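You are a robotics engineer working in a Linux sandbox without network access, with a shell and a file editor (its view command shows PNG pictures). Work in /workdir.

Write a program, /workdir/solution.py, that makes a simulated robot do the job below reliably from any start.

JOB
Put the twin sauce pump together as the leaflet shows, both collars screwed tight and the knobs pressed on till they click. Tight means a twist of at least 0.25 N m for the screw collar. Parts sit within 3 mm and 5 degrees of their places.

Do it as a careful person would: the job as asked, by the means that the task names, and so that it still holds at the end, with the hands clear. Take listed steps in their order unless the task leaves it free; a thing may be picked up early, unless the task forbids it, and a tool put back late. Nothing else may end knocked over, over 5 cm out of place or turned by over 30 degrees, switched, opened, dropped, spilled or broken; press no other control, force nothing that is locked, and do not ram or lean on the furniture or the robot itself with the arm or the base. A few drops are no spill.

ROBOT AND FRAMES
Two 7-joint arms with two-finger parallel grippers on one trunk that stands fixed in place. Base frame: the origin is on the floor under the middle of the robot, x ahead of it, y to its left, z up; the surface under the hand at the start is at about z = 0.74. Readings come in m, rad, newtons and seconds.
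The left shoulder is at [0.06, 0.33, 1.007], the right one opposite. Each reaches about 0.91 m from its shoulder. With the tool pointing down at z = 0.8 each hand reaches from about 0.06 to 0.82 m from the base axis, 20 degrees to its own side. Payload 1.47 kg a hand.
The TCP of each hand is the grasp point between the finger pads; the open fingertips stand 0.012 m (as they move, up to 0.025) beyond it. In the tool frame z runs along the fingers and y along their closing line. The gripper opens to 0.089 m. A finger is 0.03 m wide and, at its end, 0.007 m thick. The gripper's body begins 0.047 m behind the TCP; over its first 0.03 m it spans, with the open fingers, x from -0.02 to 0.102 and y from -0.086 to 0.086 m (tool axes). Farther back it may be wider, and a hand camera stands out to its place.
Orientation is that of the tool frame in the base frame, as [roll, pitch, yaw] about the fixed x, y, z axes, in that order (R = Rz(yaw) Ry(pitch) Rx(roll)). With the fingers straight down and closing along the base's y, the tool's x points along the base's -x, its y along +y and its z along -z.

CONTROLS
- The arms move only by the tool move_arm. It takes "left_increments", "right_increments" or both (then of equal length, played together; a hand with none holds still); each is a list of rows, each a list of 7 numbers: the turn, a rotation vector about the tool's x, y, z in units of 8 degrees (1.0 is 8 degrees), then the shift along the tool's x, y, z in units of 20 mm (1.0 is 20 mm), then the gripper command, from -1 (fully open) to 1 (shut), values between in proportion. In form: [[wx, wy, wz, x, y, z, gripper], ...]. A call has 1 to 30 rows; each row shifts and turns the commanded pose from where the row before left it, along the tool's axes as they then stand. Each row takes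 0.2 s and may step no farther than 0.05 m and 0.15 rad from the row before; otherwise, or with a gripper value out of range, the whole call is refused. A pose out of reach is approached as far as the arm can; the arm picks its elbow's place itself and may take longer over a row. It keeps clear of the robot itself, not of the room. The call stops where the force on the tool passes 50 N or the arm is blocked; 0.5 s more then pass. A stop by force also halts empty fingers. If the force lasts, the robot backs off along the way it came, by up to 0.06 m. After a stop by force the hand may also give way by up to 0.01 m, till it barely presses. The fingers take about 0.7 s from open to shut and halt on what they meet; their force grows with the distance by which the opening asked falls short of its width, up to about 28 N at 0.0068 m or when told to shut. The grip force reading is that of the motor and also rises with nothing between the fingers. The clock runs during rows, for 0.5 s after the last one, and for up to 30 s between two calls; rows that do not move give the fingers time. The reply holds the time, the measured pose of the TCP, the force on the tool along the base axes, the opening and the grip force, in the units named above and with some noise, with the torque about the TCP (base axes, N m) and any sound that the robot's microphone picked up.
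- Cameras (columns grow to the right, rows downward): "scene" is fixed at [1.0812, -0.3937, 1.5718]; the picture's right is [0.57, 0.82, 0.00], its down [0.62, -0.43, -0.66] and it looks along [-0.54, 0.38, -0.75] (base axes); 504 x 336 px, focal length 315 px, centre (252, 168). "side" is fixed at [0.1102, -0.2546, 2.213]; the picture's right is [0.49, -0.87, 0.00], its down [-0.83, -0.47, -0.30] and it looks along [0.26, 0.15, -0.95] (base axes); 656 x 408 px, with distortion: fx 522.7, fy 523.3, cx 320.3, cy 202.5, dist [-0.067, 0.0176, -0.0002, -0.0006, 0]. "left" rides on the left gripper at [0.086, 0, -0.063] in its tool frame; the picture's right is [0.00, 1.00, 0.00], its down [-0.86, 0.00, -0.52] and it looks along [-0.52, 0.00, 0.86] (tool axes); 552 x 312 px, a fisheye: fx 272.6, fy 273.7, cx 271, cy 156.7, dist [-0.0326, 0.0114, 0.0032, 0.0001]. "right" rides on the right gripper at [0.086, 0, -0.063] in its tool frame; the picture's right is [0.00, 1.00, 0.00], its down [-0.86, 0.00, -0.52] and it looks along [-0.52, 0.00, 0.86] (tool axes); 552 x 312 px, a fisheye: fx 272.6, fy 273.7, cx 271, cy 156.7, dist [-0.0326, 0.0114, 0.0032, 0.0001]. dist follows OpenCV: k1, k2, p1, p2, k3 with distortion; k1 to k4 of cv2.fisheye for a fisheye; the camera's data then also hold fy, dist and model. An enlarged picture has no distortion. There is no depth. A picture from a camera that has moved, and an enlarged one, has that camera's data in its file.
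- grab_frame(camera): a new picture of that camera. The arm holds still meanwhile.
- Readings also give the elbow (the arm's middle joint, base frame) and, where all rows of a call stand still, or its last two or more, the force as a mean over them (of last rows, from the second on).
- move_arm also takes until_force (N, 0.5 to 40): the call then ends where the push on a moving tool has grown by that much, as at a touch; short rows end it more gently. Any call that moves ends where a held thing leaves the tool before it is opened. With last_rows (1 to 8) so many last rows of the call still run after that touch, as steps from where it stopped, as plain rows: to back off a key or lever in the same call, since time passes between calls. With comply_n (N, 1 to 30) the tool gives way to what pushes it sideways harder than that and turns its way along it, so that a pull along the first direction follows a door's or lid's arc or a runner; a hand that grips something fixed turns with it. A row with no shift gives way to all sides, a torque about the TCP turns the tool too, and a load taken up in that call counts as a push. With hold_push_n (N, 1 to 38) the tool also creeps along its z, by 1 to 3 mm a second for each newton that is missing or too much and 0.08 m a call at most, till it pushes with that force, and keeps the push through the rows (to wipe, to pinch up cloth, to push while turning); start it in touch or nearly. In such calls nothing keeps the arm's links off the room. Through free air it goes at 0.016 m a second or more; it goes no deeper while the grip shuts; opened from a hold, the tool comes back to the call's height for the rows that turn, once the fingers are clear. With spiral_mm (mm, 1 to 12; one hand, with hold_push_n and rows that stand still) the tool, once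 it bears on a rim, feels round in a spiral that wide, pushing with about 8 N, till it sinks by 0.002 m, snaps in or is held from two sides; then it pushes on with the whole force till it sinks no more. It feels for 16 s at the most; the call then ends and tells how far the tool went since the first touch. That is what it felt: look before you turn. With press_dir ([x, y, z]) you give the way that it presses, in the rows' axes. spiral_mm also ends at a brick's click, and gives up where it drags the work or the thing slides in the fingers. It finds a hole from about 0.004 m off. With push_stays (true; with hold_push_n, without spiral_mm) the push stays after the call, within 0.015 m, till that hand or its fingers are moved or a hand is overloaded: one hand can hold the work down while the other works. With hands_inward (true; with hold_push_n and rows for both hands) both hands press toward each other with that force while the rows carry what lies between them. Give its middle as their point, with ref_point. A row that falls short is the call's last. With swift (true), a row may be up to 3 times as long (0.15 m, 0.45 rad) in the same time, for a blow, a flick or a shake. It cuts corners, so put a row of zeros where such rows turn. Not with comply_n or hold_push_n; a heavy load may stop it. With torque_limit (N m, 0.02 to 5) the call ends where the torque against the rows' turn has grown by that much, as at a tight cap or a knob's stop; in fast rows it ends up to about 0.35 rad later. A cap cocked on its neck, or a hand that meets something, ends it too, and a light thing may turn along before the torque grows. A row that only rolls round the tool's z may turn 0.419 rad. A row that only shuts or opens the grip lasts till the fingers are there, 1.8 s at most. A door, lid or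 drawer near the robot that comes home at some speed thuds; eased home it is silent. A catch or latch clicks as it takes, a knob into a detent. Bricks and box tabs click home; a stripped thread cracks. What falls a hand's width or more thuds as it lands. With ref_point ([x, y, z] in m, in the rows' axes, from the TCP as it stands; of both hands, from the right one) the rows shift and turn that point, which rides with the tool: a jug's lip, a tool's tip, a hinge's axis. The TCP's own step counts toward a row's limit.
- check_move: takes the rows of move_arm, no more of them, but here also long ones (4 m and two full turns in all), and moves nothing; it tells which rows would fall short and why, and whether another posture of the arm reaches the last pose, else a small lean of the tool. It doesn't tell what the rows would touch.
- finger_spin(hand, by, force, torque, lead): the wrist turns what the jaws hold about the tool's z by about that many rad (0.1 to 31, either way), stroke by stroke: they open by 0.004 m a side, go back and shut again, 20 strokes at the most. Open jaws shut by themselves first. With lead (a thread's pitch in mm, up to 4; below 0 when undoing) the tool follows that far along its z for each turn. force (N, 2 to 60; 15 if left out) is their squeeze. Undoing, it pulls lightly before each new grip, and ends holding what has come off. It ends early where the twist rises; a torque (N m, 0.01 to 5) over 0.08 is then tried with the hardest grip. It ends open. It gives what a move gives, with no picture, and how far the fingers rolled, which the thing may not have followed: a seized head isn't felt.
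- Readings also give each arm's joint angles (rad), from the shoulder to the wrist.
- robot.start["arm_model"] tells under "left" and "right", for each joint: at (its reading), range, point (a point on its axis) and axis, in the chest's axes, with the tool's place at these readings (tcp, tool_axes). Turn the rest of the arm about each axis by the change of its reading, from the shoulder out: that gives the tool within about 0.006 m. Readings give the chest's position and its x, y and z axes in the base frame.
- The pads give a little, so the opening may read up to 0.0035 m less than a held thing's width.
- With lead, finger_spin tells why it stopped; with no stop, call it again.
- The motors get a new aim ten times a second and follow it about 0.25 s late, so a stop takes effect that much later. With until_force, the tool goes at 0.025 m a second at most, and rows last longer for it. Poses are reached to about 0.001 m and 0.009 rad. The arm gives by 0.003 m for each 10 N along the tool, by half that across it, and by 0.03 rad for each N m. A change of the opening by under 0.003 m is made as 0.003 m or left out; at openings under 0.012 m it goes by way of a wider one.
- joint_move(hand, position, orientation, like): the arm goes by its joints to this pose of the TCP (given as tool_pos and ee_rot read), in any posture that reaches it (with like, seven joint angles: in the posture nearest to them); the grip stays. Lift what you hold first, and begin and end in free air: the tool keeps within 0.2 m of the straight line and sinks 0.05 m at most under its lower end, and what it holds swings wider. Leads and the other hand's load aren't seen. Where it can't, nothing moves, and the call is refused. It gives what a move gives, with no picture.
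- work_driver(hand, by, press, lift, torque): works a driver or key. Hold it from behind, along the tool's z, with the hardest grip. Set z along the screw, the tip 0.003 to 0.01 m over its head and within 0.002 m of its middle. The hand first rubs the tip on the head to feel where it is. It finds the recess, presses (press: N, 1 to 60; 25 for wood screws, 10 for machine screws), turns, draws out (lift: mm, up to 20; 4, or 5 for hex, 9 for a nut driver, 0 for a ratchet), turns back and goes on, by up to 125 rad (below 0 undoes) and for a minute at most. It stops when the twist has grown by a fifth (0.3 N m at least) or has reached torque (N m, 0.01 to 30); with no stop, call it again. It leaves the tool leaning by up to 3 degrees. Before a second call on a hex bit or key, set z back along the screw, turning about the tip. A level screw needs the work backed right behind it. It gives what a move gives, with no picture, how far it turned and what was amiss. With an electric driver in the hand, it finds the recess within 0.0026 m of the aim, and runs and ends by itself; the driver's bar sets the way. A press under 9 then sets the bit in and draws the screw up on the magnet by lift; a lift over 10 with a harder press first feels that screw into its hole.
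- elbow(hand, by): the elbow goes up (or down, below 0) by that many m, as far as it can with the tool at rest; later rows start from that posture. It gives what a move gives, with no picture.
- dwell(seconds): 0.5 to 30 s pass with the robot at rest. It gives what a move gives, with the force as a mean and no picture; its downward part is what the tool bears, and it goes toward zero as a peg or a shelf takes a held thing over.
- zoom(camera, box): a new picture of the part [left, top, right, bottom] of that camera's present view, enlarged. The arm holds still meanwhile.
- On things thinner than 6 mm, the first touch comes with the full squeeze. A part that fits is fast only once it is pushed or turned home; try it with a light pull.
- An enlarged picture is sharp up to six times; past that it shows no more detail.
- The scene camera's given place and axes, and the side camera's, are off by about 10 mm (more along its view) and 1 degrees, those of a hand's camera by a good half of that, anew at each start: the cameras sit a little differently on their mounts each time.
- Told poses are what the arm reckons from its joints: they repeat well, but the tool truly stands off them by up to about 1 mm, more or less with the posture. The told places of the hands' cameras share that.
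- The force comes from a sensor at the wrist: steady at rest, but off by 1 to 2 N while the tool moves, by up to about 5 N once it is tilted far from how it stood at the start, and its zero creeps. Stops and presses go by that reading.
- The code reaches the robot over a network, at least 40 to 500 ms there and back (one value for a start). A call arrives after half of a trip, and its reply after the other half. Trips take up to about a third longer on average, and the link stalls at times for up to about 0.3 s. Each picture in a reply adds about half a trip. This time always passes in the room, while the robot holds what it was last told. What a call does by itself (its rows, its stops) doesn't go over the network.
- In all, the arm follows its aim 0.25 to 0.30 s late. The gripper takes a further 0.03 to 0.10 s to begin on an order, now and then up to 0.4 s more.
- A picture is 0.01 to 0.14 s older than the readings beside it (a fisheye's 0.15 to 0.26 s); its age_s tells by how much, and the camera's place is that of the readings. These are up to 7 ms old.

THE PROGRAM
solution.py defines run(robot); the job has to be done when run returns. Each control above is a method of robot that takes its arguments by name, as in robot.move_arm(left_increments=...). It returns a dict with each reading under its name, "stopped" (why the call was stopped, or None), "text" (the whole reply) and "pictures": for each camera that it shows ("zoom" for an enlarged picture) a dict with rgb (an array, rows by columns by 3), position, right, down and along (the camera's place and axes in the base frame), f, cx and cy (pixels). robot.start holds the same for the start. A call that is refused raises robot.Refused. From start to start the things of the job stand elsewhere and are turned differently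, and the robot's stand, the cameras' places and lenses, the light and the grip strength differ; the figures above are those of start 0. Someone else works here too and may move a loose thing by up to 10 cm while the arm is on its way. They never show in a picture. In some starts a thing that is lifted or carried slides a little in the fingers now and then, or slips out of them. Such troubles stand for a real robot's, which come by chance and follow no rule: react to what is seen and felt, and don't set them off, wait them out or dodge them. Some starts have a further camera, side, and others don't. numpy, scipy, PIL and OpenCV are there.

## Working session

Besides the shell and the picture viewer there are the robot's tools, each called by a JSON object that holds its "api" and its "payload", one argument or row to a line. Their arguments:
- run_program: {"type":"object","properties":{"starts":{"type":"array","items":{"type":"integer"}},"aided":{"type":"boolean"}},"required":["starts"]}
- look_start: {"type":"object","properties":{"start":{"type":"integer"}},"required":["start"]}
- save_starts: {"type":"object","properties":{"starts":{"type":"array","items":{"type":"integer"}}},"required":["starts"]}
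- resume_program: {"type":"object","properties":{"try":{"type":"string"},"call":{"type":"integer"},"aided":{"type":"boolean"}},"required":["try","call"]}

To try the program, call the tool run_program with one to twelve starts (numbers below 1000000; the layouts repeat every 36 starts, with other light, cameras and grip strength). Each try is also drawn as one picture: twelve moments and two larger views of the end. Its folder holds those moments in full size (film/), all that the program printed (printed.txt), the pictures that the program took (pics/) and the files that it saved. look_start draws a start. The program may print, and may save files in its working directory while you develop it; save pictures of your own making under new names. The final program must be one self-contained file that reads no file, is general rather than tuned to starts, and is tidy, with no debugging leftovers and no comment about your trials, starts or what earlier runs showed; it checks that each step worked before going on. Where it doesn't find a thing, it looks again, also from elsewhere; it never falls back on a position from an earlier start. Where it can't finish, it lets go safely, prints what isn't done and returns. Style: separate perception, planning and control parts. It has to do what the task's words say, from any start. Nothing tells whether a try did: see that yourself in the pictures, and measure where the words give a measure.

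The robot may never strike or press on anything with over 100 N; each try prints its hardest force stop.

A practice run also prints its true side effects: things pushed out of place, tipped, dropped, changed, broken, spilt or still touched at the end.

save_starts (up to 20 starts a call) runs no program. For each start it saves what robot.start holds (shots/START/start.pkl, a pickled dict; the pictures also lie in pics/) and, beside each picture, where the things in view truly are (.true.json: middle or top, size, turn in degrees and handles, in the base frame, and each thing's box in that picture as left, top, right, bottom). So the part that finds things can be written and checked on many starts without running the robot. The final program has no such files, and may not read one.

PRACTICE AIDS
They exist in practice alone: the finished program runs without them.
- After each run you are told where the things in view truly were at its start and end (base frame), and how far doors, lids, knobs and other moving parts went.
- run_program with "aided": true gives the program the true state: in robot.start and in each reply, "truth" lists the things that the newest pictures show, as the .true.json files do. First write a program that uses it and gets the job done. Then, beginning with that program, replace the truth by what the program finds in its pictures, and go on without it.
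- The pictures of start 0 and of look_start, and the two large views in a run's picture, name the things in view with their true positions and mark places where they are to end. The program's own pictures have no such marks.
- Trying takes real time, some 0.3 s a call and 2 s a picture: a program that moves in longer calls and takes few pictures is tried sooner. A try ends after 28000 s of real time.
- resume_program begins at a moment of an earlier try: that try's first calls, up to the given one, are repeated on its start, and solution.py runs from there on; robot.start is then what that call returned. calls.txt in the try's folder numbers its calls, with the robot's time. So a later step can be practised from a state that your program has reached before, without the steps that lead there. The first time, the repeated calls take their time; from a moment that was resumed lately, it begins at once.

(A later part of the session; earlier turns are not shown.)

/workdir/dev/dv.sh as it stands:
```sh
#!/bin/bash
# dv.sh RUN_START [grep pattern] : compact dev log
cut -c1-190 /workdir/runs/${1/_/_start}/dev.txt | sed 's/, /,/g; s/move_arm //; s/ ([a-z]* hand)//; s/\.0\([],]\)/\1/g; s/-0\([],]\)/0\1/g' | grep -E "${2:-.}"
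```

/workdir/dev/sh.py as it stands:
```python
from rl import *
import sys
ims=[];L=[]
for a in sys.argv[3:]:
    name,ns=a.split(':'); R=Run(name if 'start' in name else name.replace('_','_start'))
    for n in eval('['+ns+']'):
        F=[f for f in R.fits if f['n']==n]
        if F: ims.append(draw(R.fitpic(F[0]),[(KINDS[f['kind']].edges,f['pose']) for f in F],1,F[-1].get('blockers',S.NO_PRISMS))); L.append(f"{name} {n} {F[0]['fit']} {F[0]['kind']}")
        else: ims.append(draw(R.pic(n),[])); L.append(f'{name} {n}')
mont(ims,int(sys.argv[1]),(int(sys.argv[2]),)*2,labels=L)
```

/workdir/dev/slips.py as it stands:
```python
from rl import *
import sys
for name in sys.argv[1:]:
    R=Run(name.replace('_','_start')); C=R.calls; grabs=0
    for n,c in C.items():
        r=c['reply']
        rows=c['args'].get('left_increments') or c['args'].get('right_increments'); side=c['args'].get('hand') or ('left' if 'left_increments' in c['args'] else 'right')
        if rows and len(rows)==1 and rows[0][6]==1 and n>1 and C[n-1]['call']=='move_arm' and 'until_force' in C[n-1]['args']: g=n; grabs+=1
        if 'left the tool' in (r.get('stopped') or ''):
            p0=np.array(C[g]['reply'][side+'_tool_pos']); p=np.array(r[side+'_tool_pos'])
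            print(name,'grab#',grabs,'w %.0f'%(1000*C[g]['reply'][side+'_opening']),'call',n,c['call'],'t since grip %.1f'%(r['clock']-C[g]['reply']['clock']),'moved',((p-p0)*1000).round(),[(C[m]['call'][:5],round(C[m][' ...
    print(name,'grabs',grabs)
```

```bash
cd /workdir/dev
./dv.sh 020_22 "inbarrel"; for r in 020_0 020_6 020_9 020_3; do ./dv.sh $r "held" | grep -v STOP | grep -v PRINT | awk '{printf "%s %s %s %s| ", $3,$4,$5,$6}'; echo; done; ./dv.sh 020_9 "ball" | head -8;  ./dv.sh 020_14 "knob" | cut -c1-100| head -9; N=$(./dv.sh 020_22 "inbarrel.*False" | sed 's/\[\([0-9]*\)\].*/\1/'); python3 sh.py 4 380 020_22:$N 020_3:314 020_9:279 020_14:463
```

```text
[245] inbarrel ball True
[268] inbarrel ball True
[291] inbarrel spring False
[362] inbarrel spring True

drip tray d[-2.8,0.6,0.1] r[0,0,-0.1]| 
drip tray d[0,-0.1,0] r[0,-0.2,0]| red tub d[-1.2,-0.4,-0.4] r[0.2,-0.7,0]| brown tub d[-9,0.3,3.4] r[-0.1,-4.5,-0.2]| brown tub d[2.9,0.3,2.3] r[-0.2,2.4,-0.1]| lid d[0.3,-0.2,-0.2] r[0.1,-0.4,-0.1] sup| lid d[0.9,-0.2,-1.2] r[0.1,-0.4,0.2] sup| barrel d[0.4,0.2,-0.9] r[-0.1,0.1,0] sup| barrel d[0.3,-0.3,-0.1] r[0,-0.2,0] sup| ball d[-1.9,-0.1,-3.3] r[0,-12.6,0] sup| ball d[-1.6,-0.5,-0.7] r[0,-0.2,0] sup| spring d[-3.6,0.1,1.5] r[0,-3.6,0] sup| spring d[1.2,-0.3,-1.9] r[0.4,-0.6,0.2] sup| plunger d[0,-0.2,-0.6] r[0.1,0.1,0] sup| 
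drip tray d[-0.5,-0.1,0.5] r[0,-0.2,-0.2]| red tub d[-0.1,0.7,-0.3] r[-0.3,-0.1,0]| brown tub d[0.5,0.4,5.5] r[-0.1,1.1,0]| lid d[-0.1,0.1,-0.4] r[-0.1,-0.6,0.4] sup| lid d[0.8,0,-0.4] r[0.1,-0.1,0.4] sup| barrel d[-0.6,-0.6,-0.3] r[0.4,0,0] sup| barrel d[0.2,0.3,-0.6] r[0,0.1,0] sup| ball d[1.2,0,-0.5] r[0,0,0] sup| ball d[-1.7,-0.1,-0.3] r[0,0,0] sup| spring d[-3.1,0,1] r[0,-2.6,0] sup| spring d[-0.7,0.1,0.2] r[0.2,-2,0] sup| 
[248] PLAN ball left lean 10 cost 0.0/0.0 open 34/34 lift 0.09/0.05 clock 541.7
[256] confirm ball True d[0.4,-0.1,0] r[0,0,0] sup 0.86
[263] held ball d[-1.9,-0.1,-3.3] r[0,-12.6,0] sup 0.84
[271] inbarrel ball True
[271] PLAN ball right lean 20 cost 0.0/0.0 open 34/34 lift 0.09/0.05 clock 585.2
[279] confirm ball False d[0,0,0] r[0,0,0] sup 0.83
[279] PRINT Trouble: the ball is not where it was
[291] PLAN ball right lean 20 cost 0.0/0.0 open 34/34 lift 0.09/0.05 clock 623.8
[454] PLAN knob right lean 0 cost 0.0/0.0 open 52/52 lift 0.05/0.05 clock 911.2
[463] confirm knob False d[0,0,0] r[0,0,0] sup 0.00
[463] PRINT Trouble: the knob is not where it was
[472] update leaflet[791,-46] rack[417,-261] rack[402,148] knob[458,410] knob[606,-309] missing [] h
[472] PLAN knob right lean 0 cost 0.0/0.0 open 52/52 lift 0.05/0.05 clock 938.6
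[479] confirm knob True d[-0.3,0.5,0] r[0,0,0] sup 0.82
[486] held knob d[-1.4,0.3,0.7] r[-0.1,-0.9,0] sup 0.90
[498] seated knob 1 d[-0.3,-0.5,-1.1] r[-0.1,0.3,0] sup 0.81
[498] PLAN knob left lean 20 cost 0.0/0.0 open 52/52 lift 0.05/0.05 clock 984.3
```

View /workdir/v/m.png

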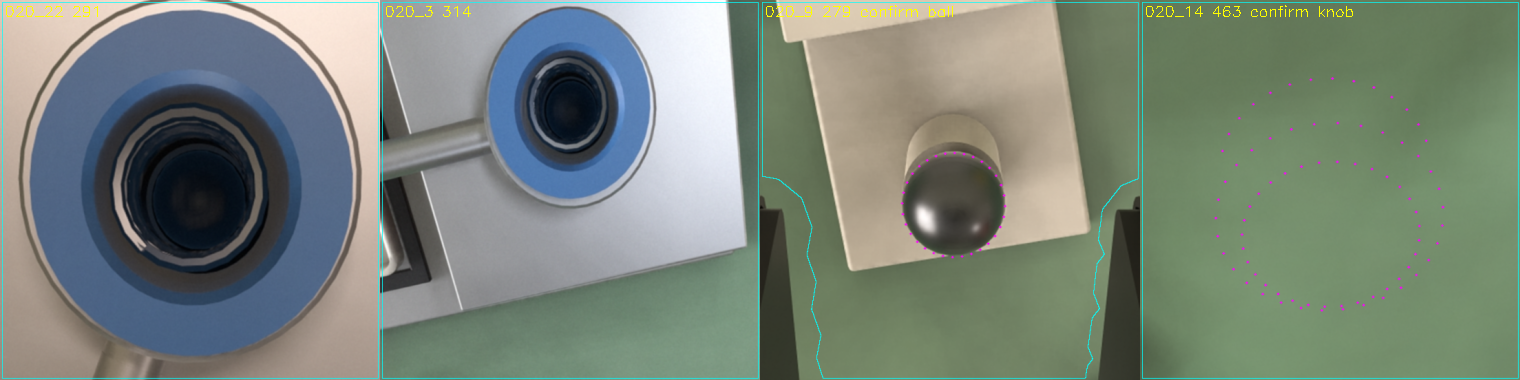

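```bash
cd /workdir; wc -l src/*.py; cat src/a_geometry.py src/b_robot.py src/c_things.py
```

```text
  117 src/a_geometry.py
  105 src/b_robot.py
  220 src/c_things.py
  125 src/d_picture.py
  141 src/e_fit.py
  118 src/f_find.py
  101 src/g_scene.py
  135 src/h_motion.py
  126 src/i_grasp.py
   97 src/k_control.py
   54 src/l_cell.py
  254 src/m_skills.py
   87 src/n_job.py
 1680 total
"""Puts the twin sauce pump together with two arms, guided by the hand cameras.

The parts of this file: geometry, models, perception, planning, control and the job.
Lengths are in m and angles in rad, except in the models' drawings, which are in mm.
"""
import copy
import functools
import itertools
from dataclasses import dataclass, replace

import cv2
import numpy as np
from scipy.sparse.csgraph import dijkstra
from scipy.spatial.transform import Rotation


class Trouble(Exception):
    """A step did not go as planned."""


# ======================================================================================
# Geometry
# ======================================================================================

MM = 0.001
DEG = np.pi / 180
AHEAD, LEFT, UP = np.eye(3)


def unit(vectors):
    return vectors / np.maximum(np.linalg.norm(vectors, axis=-1, keepdims=True), 1e-12)


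def wrap(angle, period=2 * np.pi):
    return (angle + period / 2) % period - period / 2


def turn(axis, angle):
    """Rotation matrices about one unit axis, for an angle or an array of them."""
    cross = np.cross(np.eye(3), axis)
    angle = np.asarray(angle, float)[..., None, None]
    return np.eye(3) + np.sin(angle) * cross + (1 - np.cos(angle)) * (cross @ cross)


def ring_round(axis, count):
    """Unit vectors at right angles to the axis."""
    first = unit(np.cross(axis, np.eye(3)[np.abs(axis).argmin()]))
    angles = np.linspace(0, 2 * np.pi, count, endpoint=False)[:, None]
    return np.cos(angles) * first + np.sin(angles) * np.cross(unit(axis), first)


def frame(position=(0, 0, 0), rotation=np.eye(3)):
    """4 x 4 poses; positions and rotations broadcast against each other."""
    position = np.asarray(position, float)
    pose = np.zeros(np.broadcast_shapes(position.shape[:-1], rotation.shape[:-2]) + (4, 4))
    pose[..., :3, :3], pose[..., :3, 3], pose[..., 3, 3] = rotation, position, 1
    return pose


def upright(position=(0, 0, 0), yaw=0.0):
    return frame(position, turn(UP, yaw))


def raised(pose, height):
    return frame(np.multiply.outer(height, UP)) @ pose


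def transform(pose, points):
    return points @ np.swapaxes(pose[..., :3, :3], -1, -2) + pose[..., None, :3, 3]


def yaw_of(pose):
    return np.arctan2(pose[..., 1, 0], pose[..., 0, 0])


def tilt_of(pose):
    return np.arccos(np.clip(pose[2, 2], -1, 1))


def rotation_vector(matrix):
    return Rotation.from_matrix(matrix).as_rotvec()


def rotation_matrix(vector):
    return Rotation.from_rotvec(vector).as_matrix()


def pointing_down(yaw, lean):
    """Tool orientation: at yaw 0 the camera is on the -x side; a positive lean lifts the camera."""
    return turn(UP, yaw) @ np.diag([-1.0, 1.0, -1.0]) @ turn(LEFT, lean)


def place_prisms(prisms, pose):
    """Prisms are rows of x, y, yaw, half length, half width, rounding and top; they reach down without end."""
    placed = np.array(prisms, float).reshape(-1, 7)
    placed[:, :2] = placed[:, :2] @ turn(UP, yaw_of(pose))[:2, :2].T + pose[:2, 3]
    placed[:, 2] += yaw_of(pose)
    placed[:, 6] += pose[2, 3]
    return placed


def prism_distance(prisms, points):
    """Signed distance from each point to the nearest of the prisms."""
    points = np.asarray(points, np.float32)
    nearest = np.full(points.shape[:-1], np.inf, np.float32)
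    for x, y, yaw, length, width, rounding, top in np.asarray(prisms, np.float32):
        dx, dy = points[..., 0] - x, points[..., 1] - y
        along = np.abs(dx * np.cos(yaw) + dy * np.sin(yaw)) - length
        across = np.abs(dy * np.cos(yaw) - dx * np.sin(yaw)) - width
        nearest = np.minimum(nearest, corner_distance(corner_distance(along, across) - rounding, points[..., 2] - top))
    return nearest


def corner_distance(a, b):
    return np.sqrt(np.maximum(a, 0) ** 2 + np.maximum(b, 0) ** 2) + np.minimum(np.maximum(a, b), 0)


# ======================================================================================
# Models: the robot
# ======================================================================================

FULL_OPENING = 0.089
CAMERA_PITCH = 31 * DEG
CAMERA_POSE = frame((0.086, 0.0, -0.063), turn(LEFT, -CAMERA_PITCH) @ turn(UP, 90 * DEG))


def fingertip(opening):
    """How far the fingertips stand beyond the TCP; they swing forward as the jaws close."""
    return np.sqrt(0.055 ** 2 - (opening / 2 - 0.009) ** 2) - 0.030


def gripper_spheres(opening):
    """Rows of x, y, z and radius that cover the hand, in the tool frame."""
    half, tip = opening / 2 / MM, fingertip(opening) / MM
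    finger = [(x, half + 3.5, tip - 3, 4) for x in (-11.5, -4, 4, 11.5)]
    finger += [(x, half + 7, tip - back, 7.5) for x in (-8, 0, 8) for back in (13, 24, 35)]
    finger += [(0, half + 14, tip - 49, 14), (0, half + 28, tip - 62, 12), (0, half + 40, tip - 72, 12),
               (0, half / 2 + 30, tip - 85, 18), (0, half / 2 + 14, tip - 68, 15)]
    fingers = [(x, side * y, z, radius) for x, y, z, radius in finger for side in (-1, 1)]
    body = [(0, y, -72, 25) for y in (-32, 0, 32)] + [(0, y, -110, 35) for y in (-22, 22)]
    body += [(0, 0, -155, 45), (0, 0, -205, 45), (0, 0, -255, 48), (-45, 0, -100, 23), (-45, 0, -120, 20)]
    camera = [(90, 0, -70, 20), (88, 0, -92, 22), (58, 0, -115, 18)]
    return np.array(fingers + body + camera) * MM


def place_spheres(spheres, pose):
    return np.c_[transform(pose, spheres[:, :3]), spheres[:, 3]]


class Kinematics:
    """Forward and inverse kinematics of one arm, for whole arrays of postures at once."""

    def __init__(self, start, side):
        model, chest = start["arm_model"][side], np.array(start["chest position"])
        self.outward = 1 if side == "left" else -1
        self.reference = np.array(model["at"])
        self.limits = np.array(model["range"])
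        self.points = np.array(model["point"]) + chest
        self.axes = unit(np.array(model["axis"]))
        self.tool = frame(np.array(model["tcp"]) + chest, Rotation.from_matrix(np.array(model["tool_axes"]).T).as_matrix())
        self.shoulder = self.points[0]
        self.span = np.linalg.norm(np.diff(self.points[[0, 3, 4]], axis=0), axis=1).sum()

    def forward(self, joints):
        """A point on each joint's axis, the axes and the tool's pose."""
        rotation = np.broadcast_to(np.eye(3), joints.shape[:-1] + (3, 3))
        shift, points, axes = 0.0, [], []
        for point, axis, angle in zip(self.points, self.axes, np.moveaxis(joints - self.reference, -1, 0)):
            points.append(rotation @ point + shift)
            axes.append(rotation @ axis)
            rotation = rotation @ turn(axis, angle)
            shift = points[-1] - rotation @ point
        return np.stack(points, -2), np.stack(axes, -2), frame(shift, rotation) @ self.tool

    def inverse(self, poses, swivel):
        """Joint angles for the poses, with the elbow swung inward by swivel, and whether each was reached."""
        swivel = np.broadcast_to(swivel, len(poses))[:, None]
        offset = poses[:, :3, 3] - self.shoulder
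        bearing = np.arctan2(offset[:, 1], offset[:, 0])
        joints = np.tile([0, 0.3, 0, 1.6, 0, 1.2, 0], (len(poses), 1))
        joints[:, 0] = -self.outward * bearing
        joints[:, 6] = wrap(self.outward * (yaw_of(poses) - bearing))
        for _ in range(16):
            points, axes, tool = self.forward(joints)
            reach = unit(points[:, 4] - self.shoulder)
            level = unit(np.cross(UP, reach))
            normal = level * np.cos(swivel) + self.outward * np.cross(reach, level) * np.sin(swivel)
            error = np.c_[poses[:, :3, 3] - tool[:, :3, 3],
                          0.3 * rotation_vector(poses[:, :3, :3] @ tool[:, :3, :3].transpose(0, 2, 1)),
                          0.3 * ((self.shoulder - points[:, 3]) * normal).sum(1)]
            elbow = (np.cross(axes, points[:, 3:4] - points) * normal[:, None]).sum(2) * (np.arange(7) < 3)
            jacobian = np.dstack([np.cross(axes, tool[:, None, :3, 3] - points), 0.3 * axes, 0.3 * elbow])
            damped = jacobian @ jacobian.transpose(0, 2, 1) + 1e-4 * np.eye(7)
            step = np.linalg.solve(damped, jacobian @ error[..., None])[..., 0]
            joints = joints + step * np.minimum(1, 0.5 / (np.abs(step).max(1, keepdims=True) + 1e-12))
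            joints[:, 6] = wrap(joints[:, 6])
        return joints, (np.linalg.norm(error[:, :6], axis=1) < 0.5 * MM) & (self.slack(joints) > 0.05)

    def slack(self, joints):
        """The least angle that is left to any joint's limit."""
        return np.minimum(joints - self.limits[:, 0], self.limits[:, 1] - joints).min(-1)

    def stretch(self, poses):
        """How much farther the wrist could get from the shoulder at these poses, at best."""
        axis = poses[..., :3, 2]
        offset = poses[..., :3, 3] - 0.247 * axis - self.shoulder
        along = (offset * axis).sum(-1)
        return self.span - np.hypot(along, np.linalg.norm(np.cross(offset, axis), axis=-1) - 0.076)

    def link_spheres(self, joints):
        """Centres and radii of spheres that cover the upper arm, the forearm and the wrist."""
        points, axes, _ = self.forward(joints)
        shoulder, upper, elbow, wrist = (points[..., i, :] for i in (0, 2, 3, 4))
        forearm = axes[..., 4, :] * np.sign(((elbow - wrist) * axes[..., 4, :]).sum(-1, keepdims=True))
        elbow_side, wrist_side = self.outward * axes[..., 3, :], self.outward * axes[..., 5, :]
        spheres = [((shoulder + upper) / 2, 0.055), (upper - 0.2 * (upper - shoulder), 0.055), (elbow, 0.055),
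                   (elbow + 0.06 * elbow_side, 0.05), (wrist + 0.31 * forearm + 0.04 * elbow_side, 0.05),
                   (wrist + 0.23 * forearm, 0.05), (wrist + 0.15 * forearm, 0.05),
                   (wrist + 0.07 * forearm + 0.04 * wrist_side, 0.05), (wrist, 0.05), (wrist + 0.06 * wrist_side, 0.045)]
        return np.stack([centre for centre, _ in spheres], -2), np.array([radius for _, radius in spheres])


# ======================================================================================
# Models: the things on the table, drawn in mm with the origin at the middle of the foot
# ======================================================================================
# An edge sample is a row of: point (3), tangent (3), facing (3), swell (1).
# It shows only while its facing does not point toward the camera.
# A swell moves the point sideways onto the outline of a round body.

def line(start, end, facing=(0, 0, 0), swell=0.0, count=None):
    start, end = np.array([start, end]) * MM
    count = count or int(np.clip(np.linalg.norm(end - start) / (6 * MM), 5, 16))
    return np.c_[start + np.linspace(0.08, 0.92, count)[:, None] * (end - start),
                 np.tile([*unit(end - start), *facing, swell * MM], (count, 1))]


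def rectangle(length, width, z, facing=0, x=0, y=0, rounding=0.0):
    """Half length and half width; facing is 1 to show the far side, -1 the near side, 0 both."""
    corners = np.array([(-1, -1, 0), (1, -1, 0), (1, 1, 0), (-1, 1, 0)]) * (length, width, 0) + (x, y, z)
    return np.vstack([line(start, end, facing * np.cross(unit(end - start), UP), facing * rounding)
                      for start, end in zip(corners, np.roll(corners, -1, axis=0))])


def ring(radius, z, facing=0, x=0, count=32):
    outward = ring_round(UP, count)
    return np.c_[(radius * outward + (x, 0, z)) * MM, np.cross(UP, outward), facing * outward, np.zeros(count)]


def shaft(radius, start, end, count=None):
    return np.vstack([line(start, end, swell=side * radius, count=count) for side in (-1, 1)])


def hoop(radius, z, wire, facing=0):
    edges = np.vstack([ring(radius, z, facing)] * 2)
    edges[:, 9] = np.repeat([wire, -wire], len(edges) // 2) * MM
    return edges


def globe(radius, z):
    return np.array([[0, 0, z * MM, *tangent, 0, 0, 0, radius * MM] for tangent in ring_round(UP, 32)])


def box(length, width, top, x=0, y=0):
    return np.array([x, y, 0, length, width, 0, top]) * MM


def post(radius, top, x=0, y=0):
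    return np.array([x, y, 0, 0, 0, radius, top]) * MM


@dataclass(frozen=True, eq=False)
class Kind:
    """What a kind of thing looks like and the room it takes."""
    name: str
    edges: np.ndarray
    prisms: list
    skin: np.ndarray  # Samples that show its colour from any side.
    colour: tuple  # Against the table's: log red to green, log blue to green, least and most log brightness.
    symmetry: int = 0  # Turns about the vertical that leave it the same; 0 if it is round.

    @property
    def hull(self):
        return np.vstack([self.edges[:, :3], underside(self)[:, :3]])


TABLE_HEIGHT = 0.74
GREY, BLACK = (0.18, 0.16, -0.5, 0.7), (0.18, 0.18, -1.2, -0.4)
STAND = Kind(
    "stand", symmetry=1, colour=BLACK, skin=rectangle(108, 49, 44, y=42.7),
    edges=np.vstack([rectangle(115, 55, 44, y=42.7), rectangle(115, 55, 12, -1, y=42.7),
                     *(rectangle(43.4, 43.4, z, facing, x, 42.7) for x in (-60, 60) for z, facing in ((44, 0), (12, 1))),
                     *(rectangle(108.2, 35.1, z, facing, y=-63.7) for z, facing in ((17, 1), (12, -1))),
                     *(rectangle(101.2, 28.5, z, facing, y=-63.7) for z, facing in ((17, -1), (12, 1)))]),
    prisms=[box(125, 102.5, 12), box(115, 55, 44, y=42.7), box(108, 35, 17, y=-63.7)])
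LEAFLET = Kind(
    "leaflet", symmetry=1, colour=(0.2, 0.1, -0.2, 0.9), skin=line((3, -200, 10), (3, 200, 10)),
    edges=np.vstack([line((0, -210, 5), (0, 210, 5), count=40),
                     *(line((0, y, 5), end) for y in (-210, 210) for end in ((120, y, 4), (100, y, 178)))]),
    prisms=[box(95 - 7.5 * i, 211, 31 + 26 * i, x=95 + 7.5 * i) for i in range(10)])
RACK = Kind(
    "rack", symmetry=1, colour=GREY, skin=rectangle(70, 17, 22, x=102),
    edges=np.vstack([rectangle(79.7, 21.6, 22.4, 1, x=102.2), ring(12, 22.4, -1, 50, 16), ring(12, 22.4, -1, 100, 16),
                     ring(7.7, 22.4, -1, 157.2, 12), line((-17.9, -21.6, 5), (-17.9, 21.6, 5))]),
    prisms=[box(100, 21.6, 5.2, x=82), box(79.7, 21.6, 22.5, x=102.2), post(7.5, 21)])
TRAY = Kind(
    "drip tray", symmetry=2, colour=GREY, skin=np.vstack([rectangle(80, 12, 10), line((-90, 0, 10), (90, 0, 10))]),
    edges=np.vstack([rectangle(100, 27, 17.8, 1), rectangle(97.3, 24.3, 18, -1), rectangle(98, 25, 2, -1, rounding=2)]),
    prisms=[box(100, 27, 18)])
RED_TUB = Kind(
    "red tub", symmetry=4, colour=(1.27, -0.21, -1.9, -0.5), skin=rectangle(40, 40, 75),
    edges=np.vstack([rectangle(41.9, 41.9, 94.6), rectangle(39.05, 39.05, 94.6), rectangle(39, 39, 3, -1, rounding=3)]),
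    prisms=[*(box(1.5, 42, 95, x=x) for x in (-40.5, 40.5)), *(box(42, 1.5, 95, y=y) for y in (-40.5, 40.5))])
BROWN_TUB = replace(RED_TUB, name="brown tub", colour=(0.5, -0.13, -2.0, -0.5))
LID = Kind(
    "lid", symmetry=1, colour=GREY, skin=np.vstack([rectangle(35, 35, 6), line((0, -50, 17), (0, -105, 17), count=16)]),
    edges=np.vstack([rectangle(43.9, 43.9, 8), rectangle(44, 44, 5, -1), ring(20, 33), ring(16.1, 32.6),
                     shaft(4, (0, -45, 16.5), (0, -100, 16.5))]),
    prisms=[box(44, 44, 8), post(21, 33), box(4.2, 47, 21.5, y=-66)])
BARREL = Kind(
    "barrel", colour=(-0.18, 0.51, -0.8, 0.4), skin=ring(15.5, 106),
    edges=np.vstack([ring(19, 108), ring(11.5, 106.6), ring(19, 105, -1), shaft(14.8, (0, 0, 38), (0, 0, 80)),
                     ring(15, 34.7, -1), ring(6.5, 0, -1, count=16)]),
    prisms=[post(19.1, 108)])
BALL = Kind("ball", colour=(0.15, 0.16, -1.2, -0.1), skin=ring(4.5, 8), edges=globe(7.95, 7.9), prisms=[post(8, 16)])
SPRING = Kind(
    "spring", colour=(0.14, 0.14, -0.8, 0.5), skin=np.vstack([ring(9.5, z, count=12) for z in (10, 20, 30)]),
    edges=np.vstack([hoop(9.7, 35.2, 0.8), hoop(9.7, 1, 0.8, -1), shaft(10.4, (0, 0, 0), (0, 0, 36))]),
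    prisms=[post(10.5, 36)])
PLUNGER = Kind(
    "plunger", colour=GREY, skin=np.vstack([ring(8.5, 12, count=12), ring(2, 74, count=8)]),
    edges=np.vstack([ring(11, 12), ring(10.9, 1, -1), ring(11, 5, -1), ring(11, 7.9, -1),
                     ring(6, 73.6, -1, count=24), ring(4.5, 75.1, count=24), shaft(6, (0, 0, 22), (0, 0, 72))]),
    prisms=[post(11, 12.5), post(6, 75.5)])
COLLAR = Kind(
    "collar", colour=BLACK, skin=ring(16, 12),
    edges=np.vstack([ring(24.1, 16.6), ring(24.8, 0, -1), ring(7.15, 16.6, count=24)]),
    prisms=[post(25, 17)])
KNOB = Kind(
    "knob", colour=(0.34, -0.8, -0.3, 0.7), skin=ring(9, 12),
    edges=np.vstack([ring(17, 14), ring(16.9, 0, -1), ring(13, 18)]),
    prisms=[post(17, 18.5)])


@dataclass(eq=False)
class Thing:
    kind: Kind
    pose: np.ndarray
    assembled: bool = False

    @property
    def position(self):
        return self.pose[:3, 3]

    @property
    def prisms(self):
        return place_prisms(self.kind.prisms, self.pose)

    @property
    def hull(self):
        return transform(self.pose, self.kind.hull)


@functools.cache
def underside(kind):
    """Small spheres over the kind's foot. Only its underside can meet what stands on the table."""
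    spheres = []
    for x, y, _, length, width, rounding, _ in kind.prisms:
        xs, ys = (np.linspace(-half, half, int(np.ceil(half / (12 * MM))) + 1) for half in (length, width))
        rim = rounding * ring_round(UP, 8)[:, :2] if rounding else np.zeros((1, 2))
        spheres += [(x + a + c, y + b + d, 0, 0) for a, b, (c, d) in itertools.product(xs, ys, rim)]
    return np.array(spheres)


def prisms_of(things):
    return np.vstack([np.zeros((0, 7)), *(thing.prisms for thing in things)])


# ======================================================================================
# Models: how the parts are held and where they go
# ======================================================================================

@dataclass(frozen=True)
class Handling:
    width: float  # Between the pads.
    lowest: float  # The fingertips stay this far over the part's foot.
    release: float  # The hand takes it down to this height over its seat.
    entry: float  # From this height over its seat on, it is within what it goes into.
    narrows: tuple = ()  # At these heights it may catch.
    sites: tuple = ((0.0, 0.0, 0.0),)  # The x, y and heading of the grip on the part.


def handling_in_mm(width, lowest, release, entry, *narrows, **rest):
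    return Handling(width * MM, lowest * MM, release * MM, entry * MM, tuple(height * MM for height in narrows), **rest)


TUB_WALLS = tuple((x * MM, y * MM, 0.0) for x in (0, -12, 12) for y in (-40.5, 40.5))
LID_HEADINGS = tuple((0.0, 0.0, (side + off) * DEG) for side in (-90, 90) for off in range(-30, 31, 10))
HANDLING = {
    TRAY: handling_in_mm(54, 7.5, 0, 5, 5, 0),
    RED_TUB: handling_in_mm(3, 68, 0, 32, 32, 0, sites=TUB_WALLS),
    BROWN_TUB: handling_in_mm(3, 68, 0, 32, 32, 0, sites=TUB_WALLS),
    LID: handling_in_mm(42, 11, 0, 5, 5, 0, sites=LID_HEADINGS),
    BARREL: handling_in_mm(37, 96, 11.5, 105, 76),
    BALL: handling_in_mm(16, 1, 74.5, 73),
    SPRING: handling_in_mm(21, 19, 39.5, 56, 56),
    PLUNGER: handling_in_mm(11.5, 48, 1, 21, 20),
    COLLAR: handling_in_mm(50, 3, 6.8, 69, 55.5, 12, 6.8),
    KNOB: handling_in_mm(33.6, 2.5, 1.5, 9.5, 9.5, 1.5),
}


@dataclass(eq=False)
class Seat:
    """The place of one part, told from the part that it is lined up with."""
    kind: Kind
    base: "Seat"
    offset: tuple
    guide: "Seat" = None  # A part that it slides down along.
    thing: Thing = None

    @property
    def bases(self):
        return [seat.thing for seat in (self.base, self.guide) if seat]

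    @property
    def pose(self):
        return self.base.thing.pose @ frame(np.multiply(self.offset, MM))


def leaflet_steps(stand):
    """The leaflet's steps in their order, each a list of seats."""
    base = Seat(STAND, None, (0, 0, 0), thing=stand)
    tubs = [Seat(RED_TUB, base, (-60, 42.7, 12)), Seat(BROWN_TUB, base, (60, 42.7, 12))]
    lids = [Seat(LID, tub, (0, 0, 89.6)) for tub in tubs]
    barrels = [Seat(BARREL, lid, (0, 0, -72.4)) for lid in lids]
    balls, springs, plungers = ([Seat(kind, barrel, (0, 0, z)) for barrel in barrels]
                                for kind, z in ((BALL, 35), (SPRING, 52), (PLUNGER, 87.5)))
    collars = [Seat(COLLAR, lid, (0, 0, 21.1), guide=plunger) for lid, plunger in zip(lids, plungers)]
    knobs = [Seat(KNOB, plunger, (0, 0, 66)) for plunger in plungers]
    return [[Seat(TRAY, base, (0, -63.7, 12))], tubs, lids, barrels, balls, springs, plungers, collars, knobs]
```

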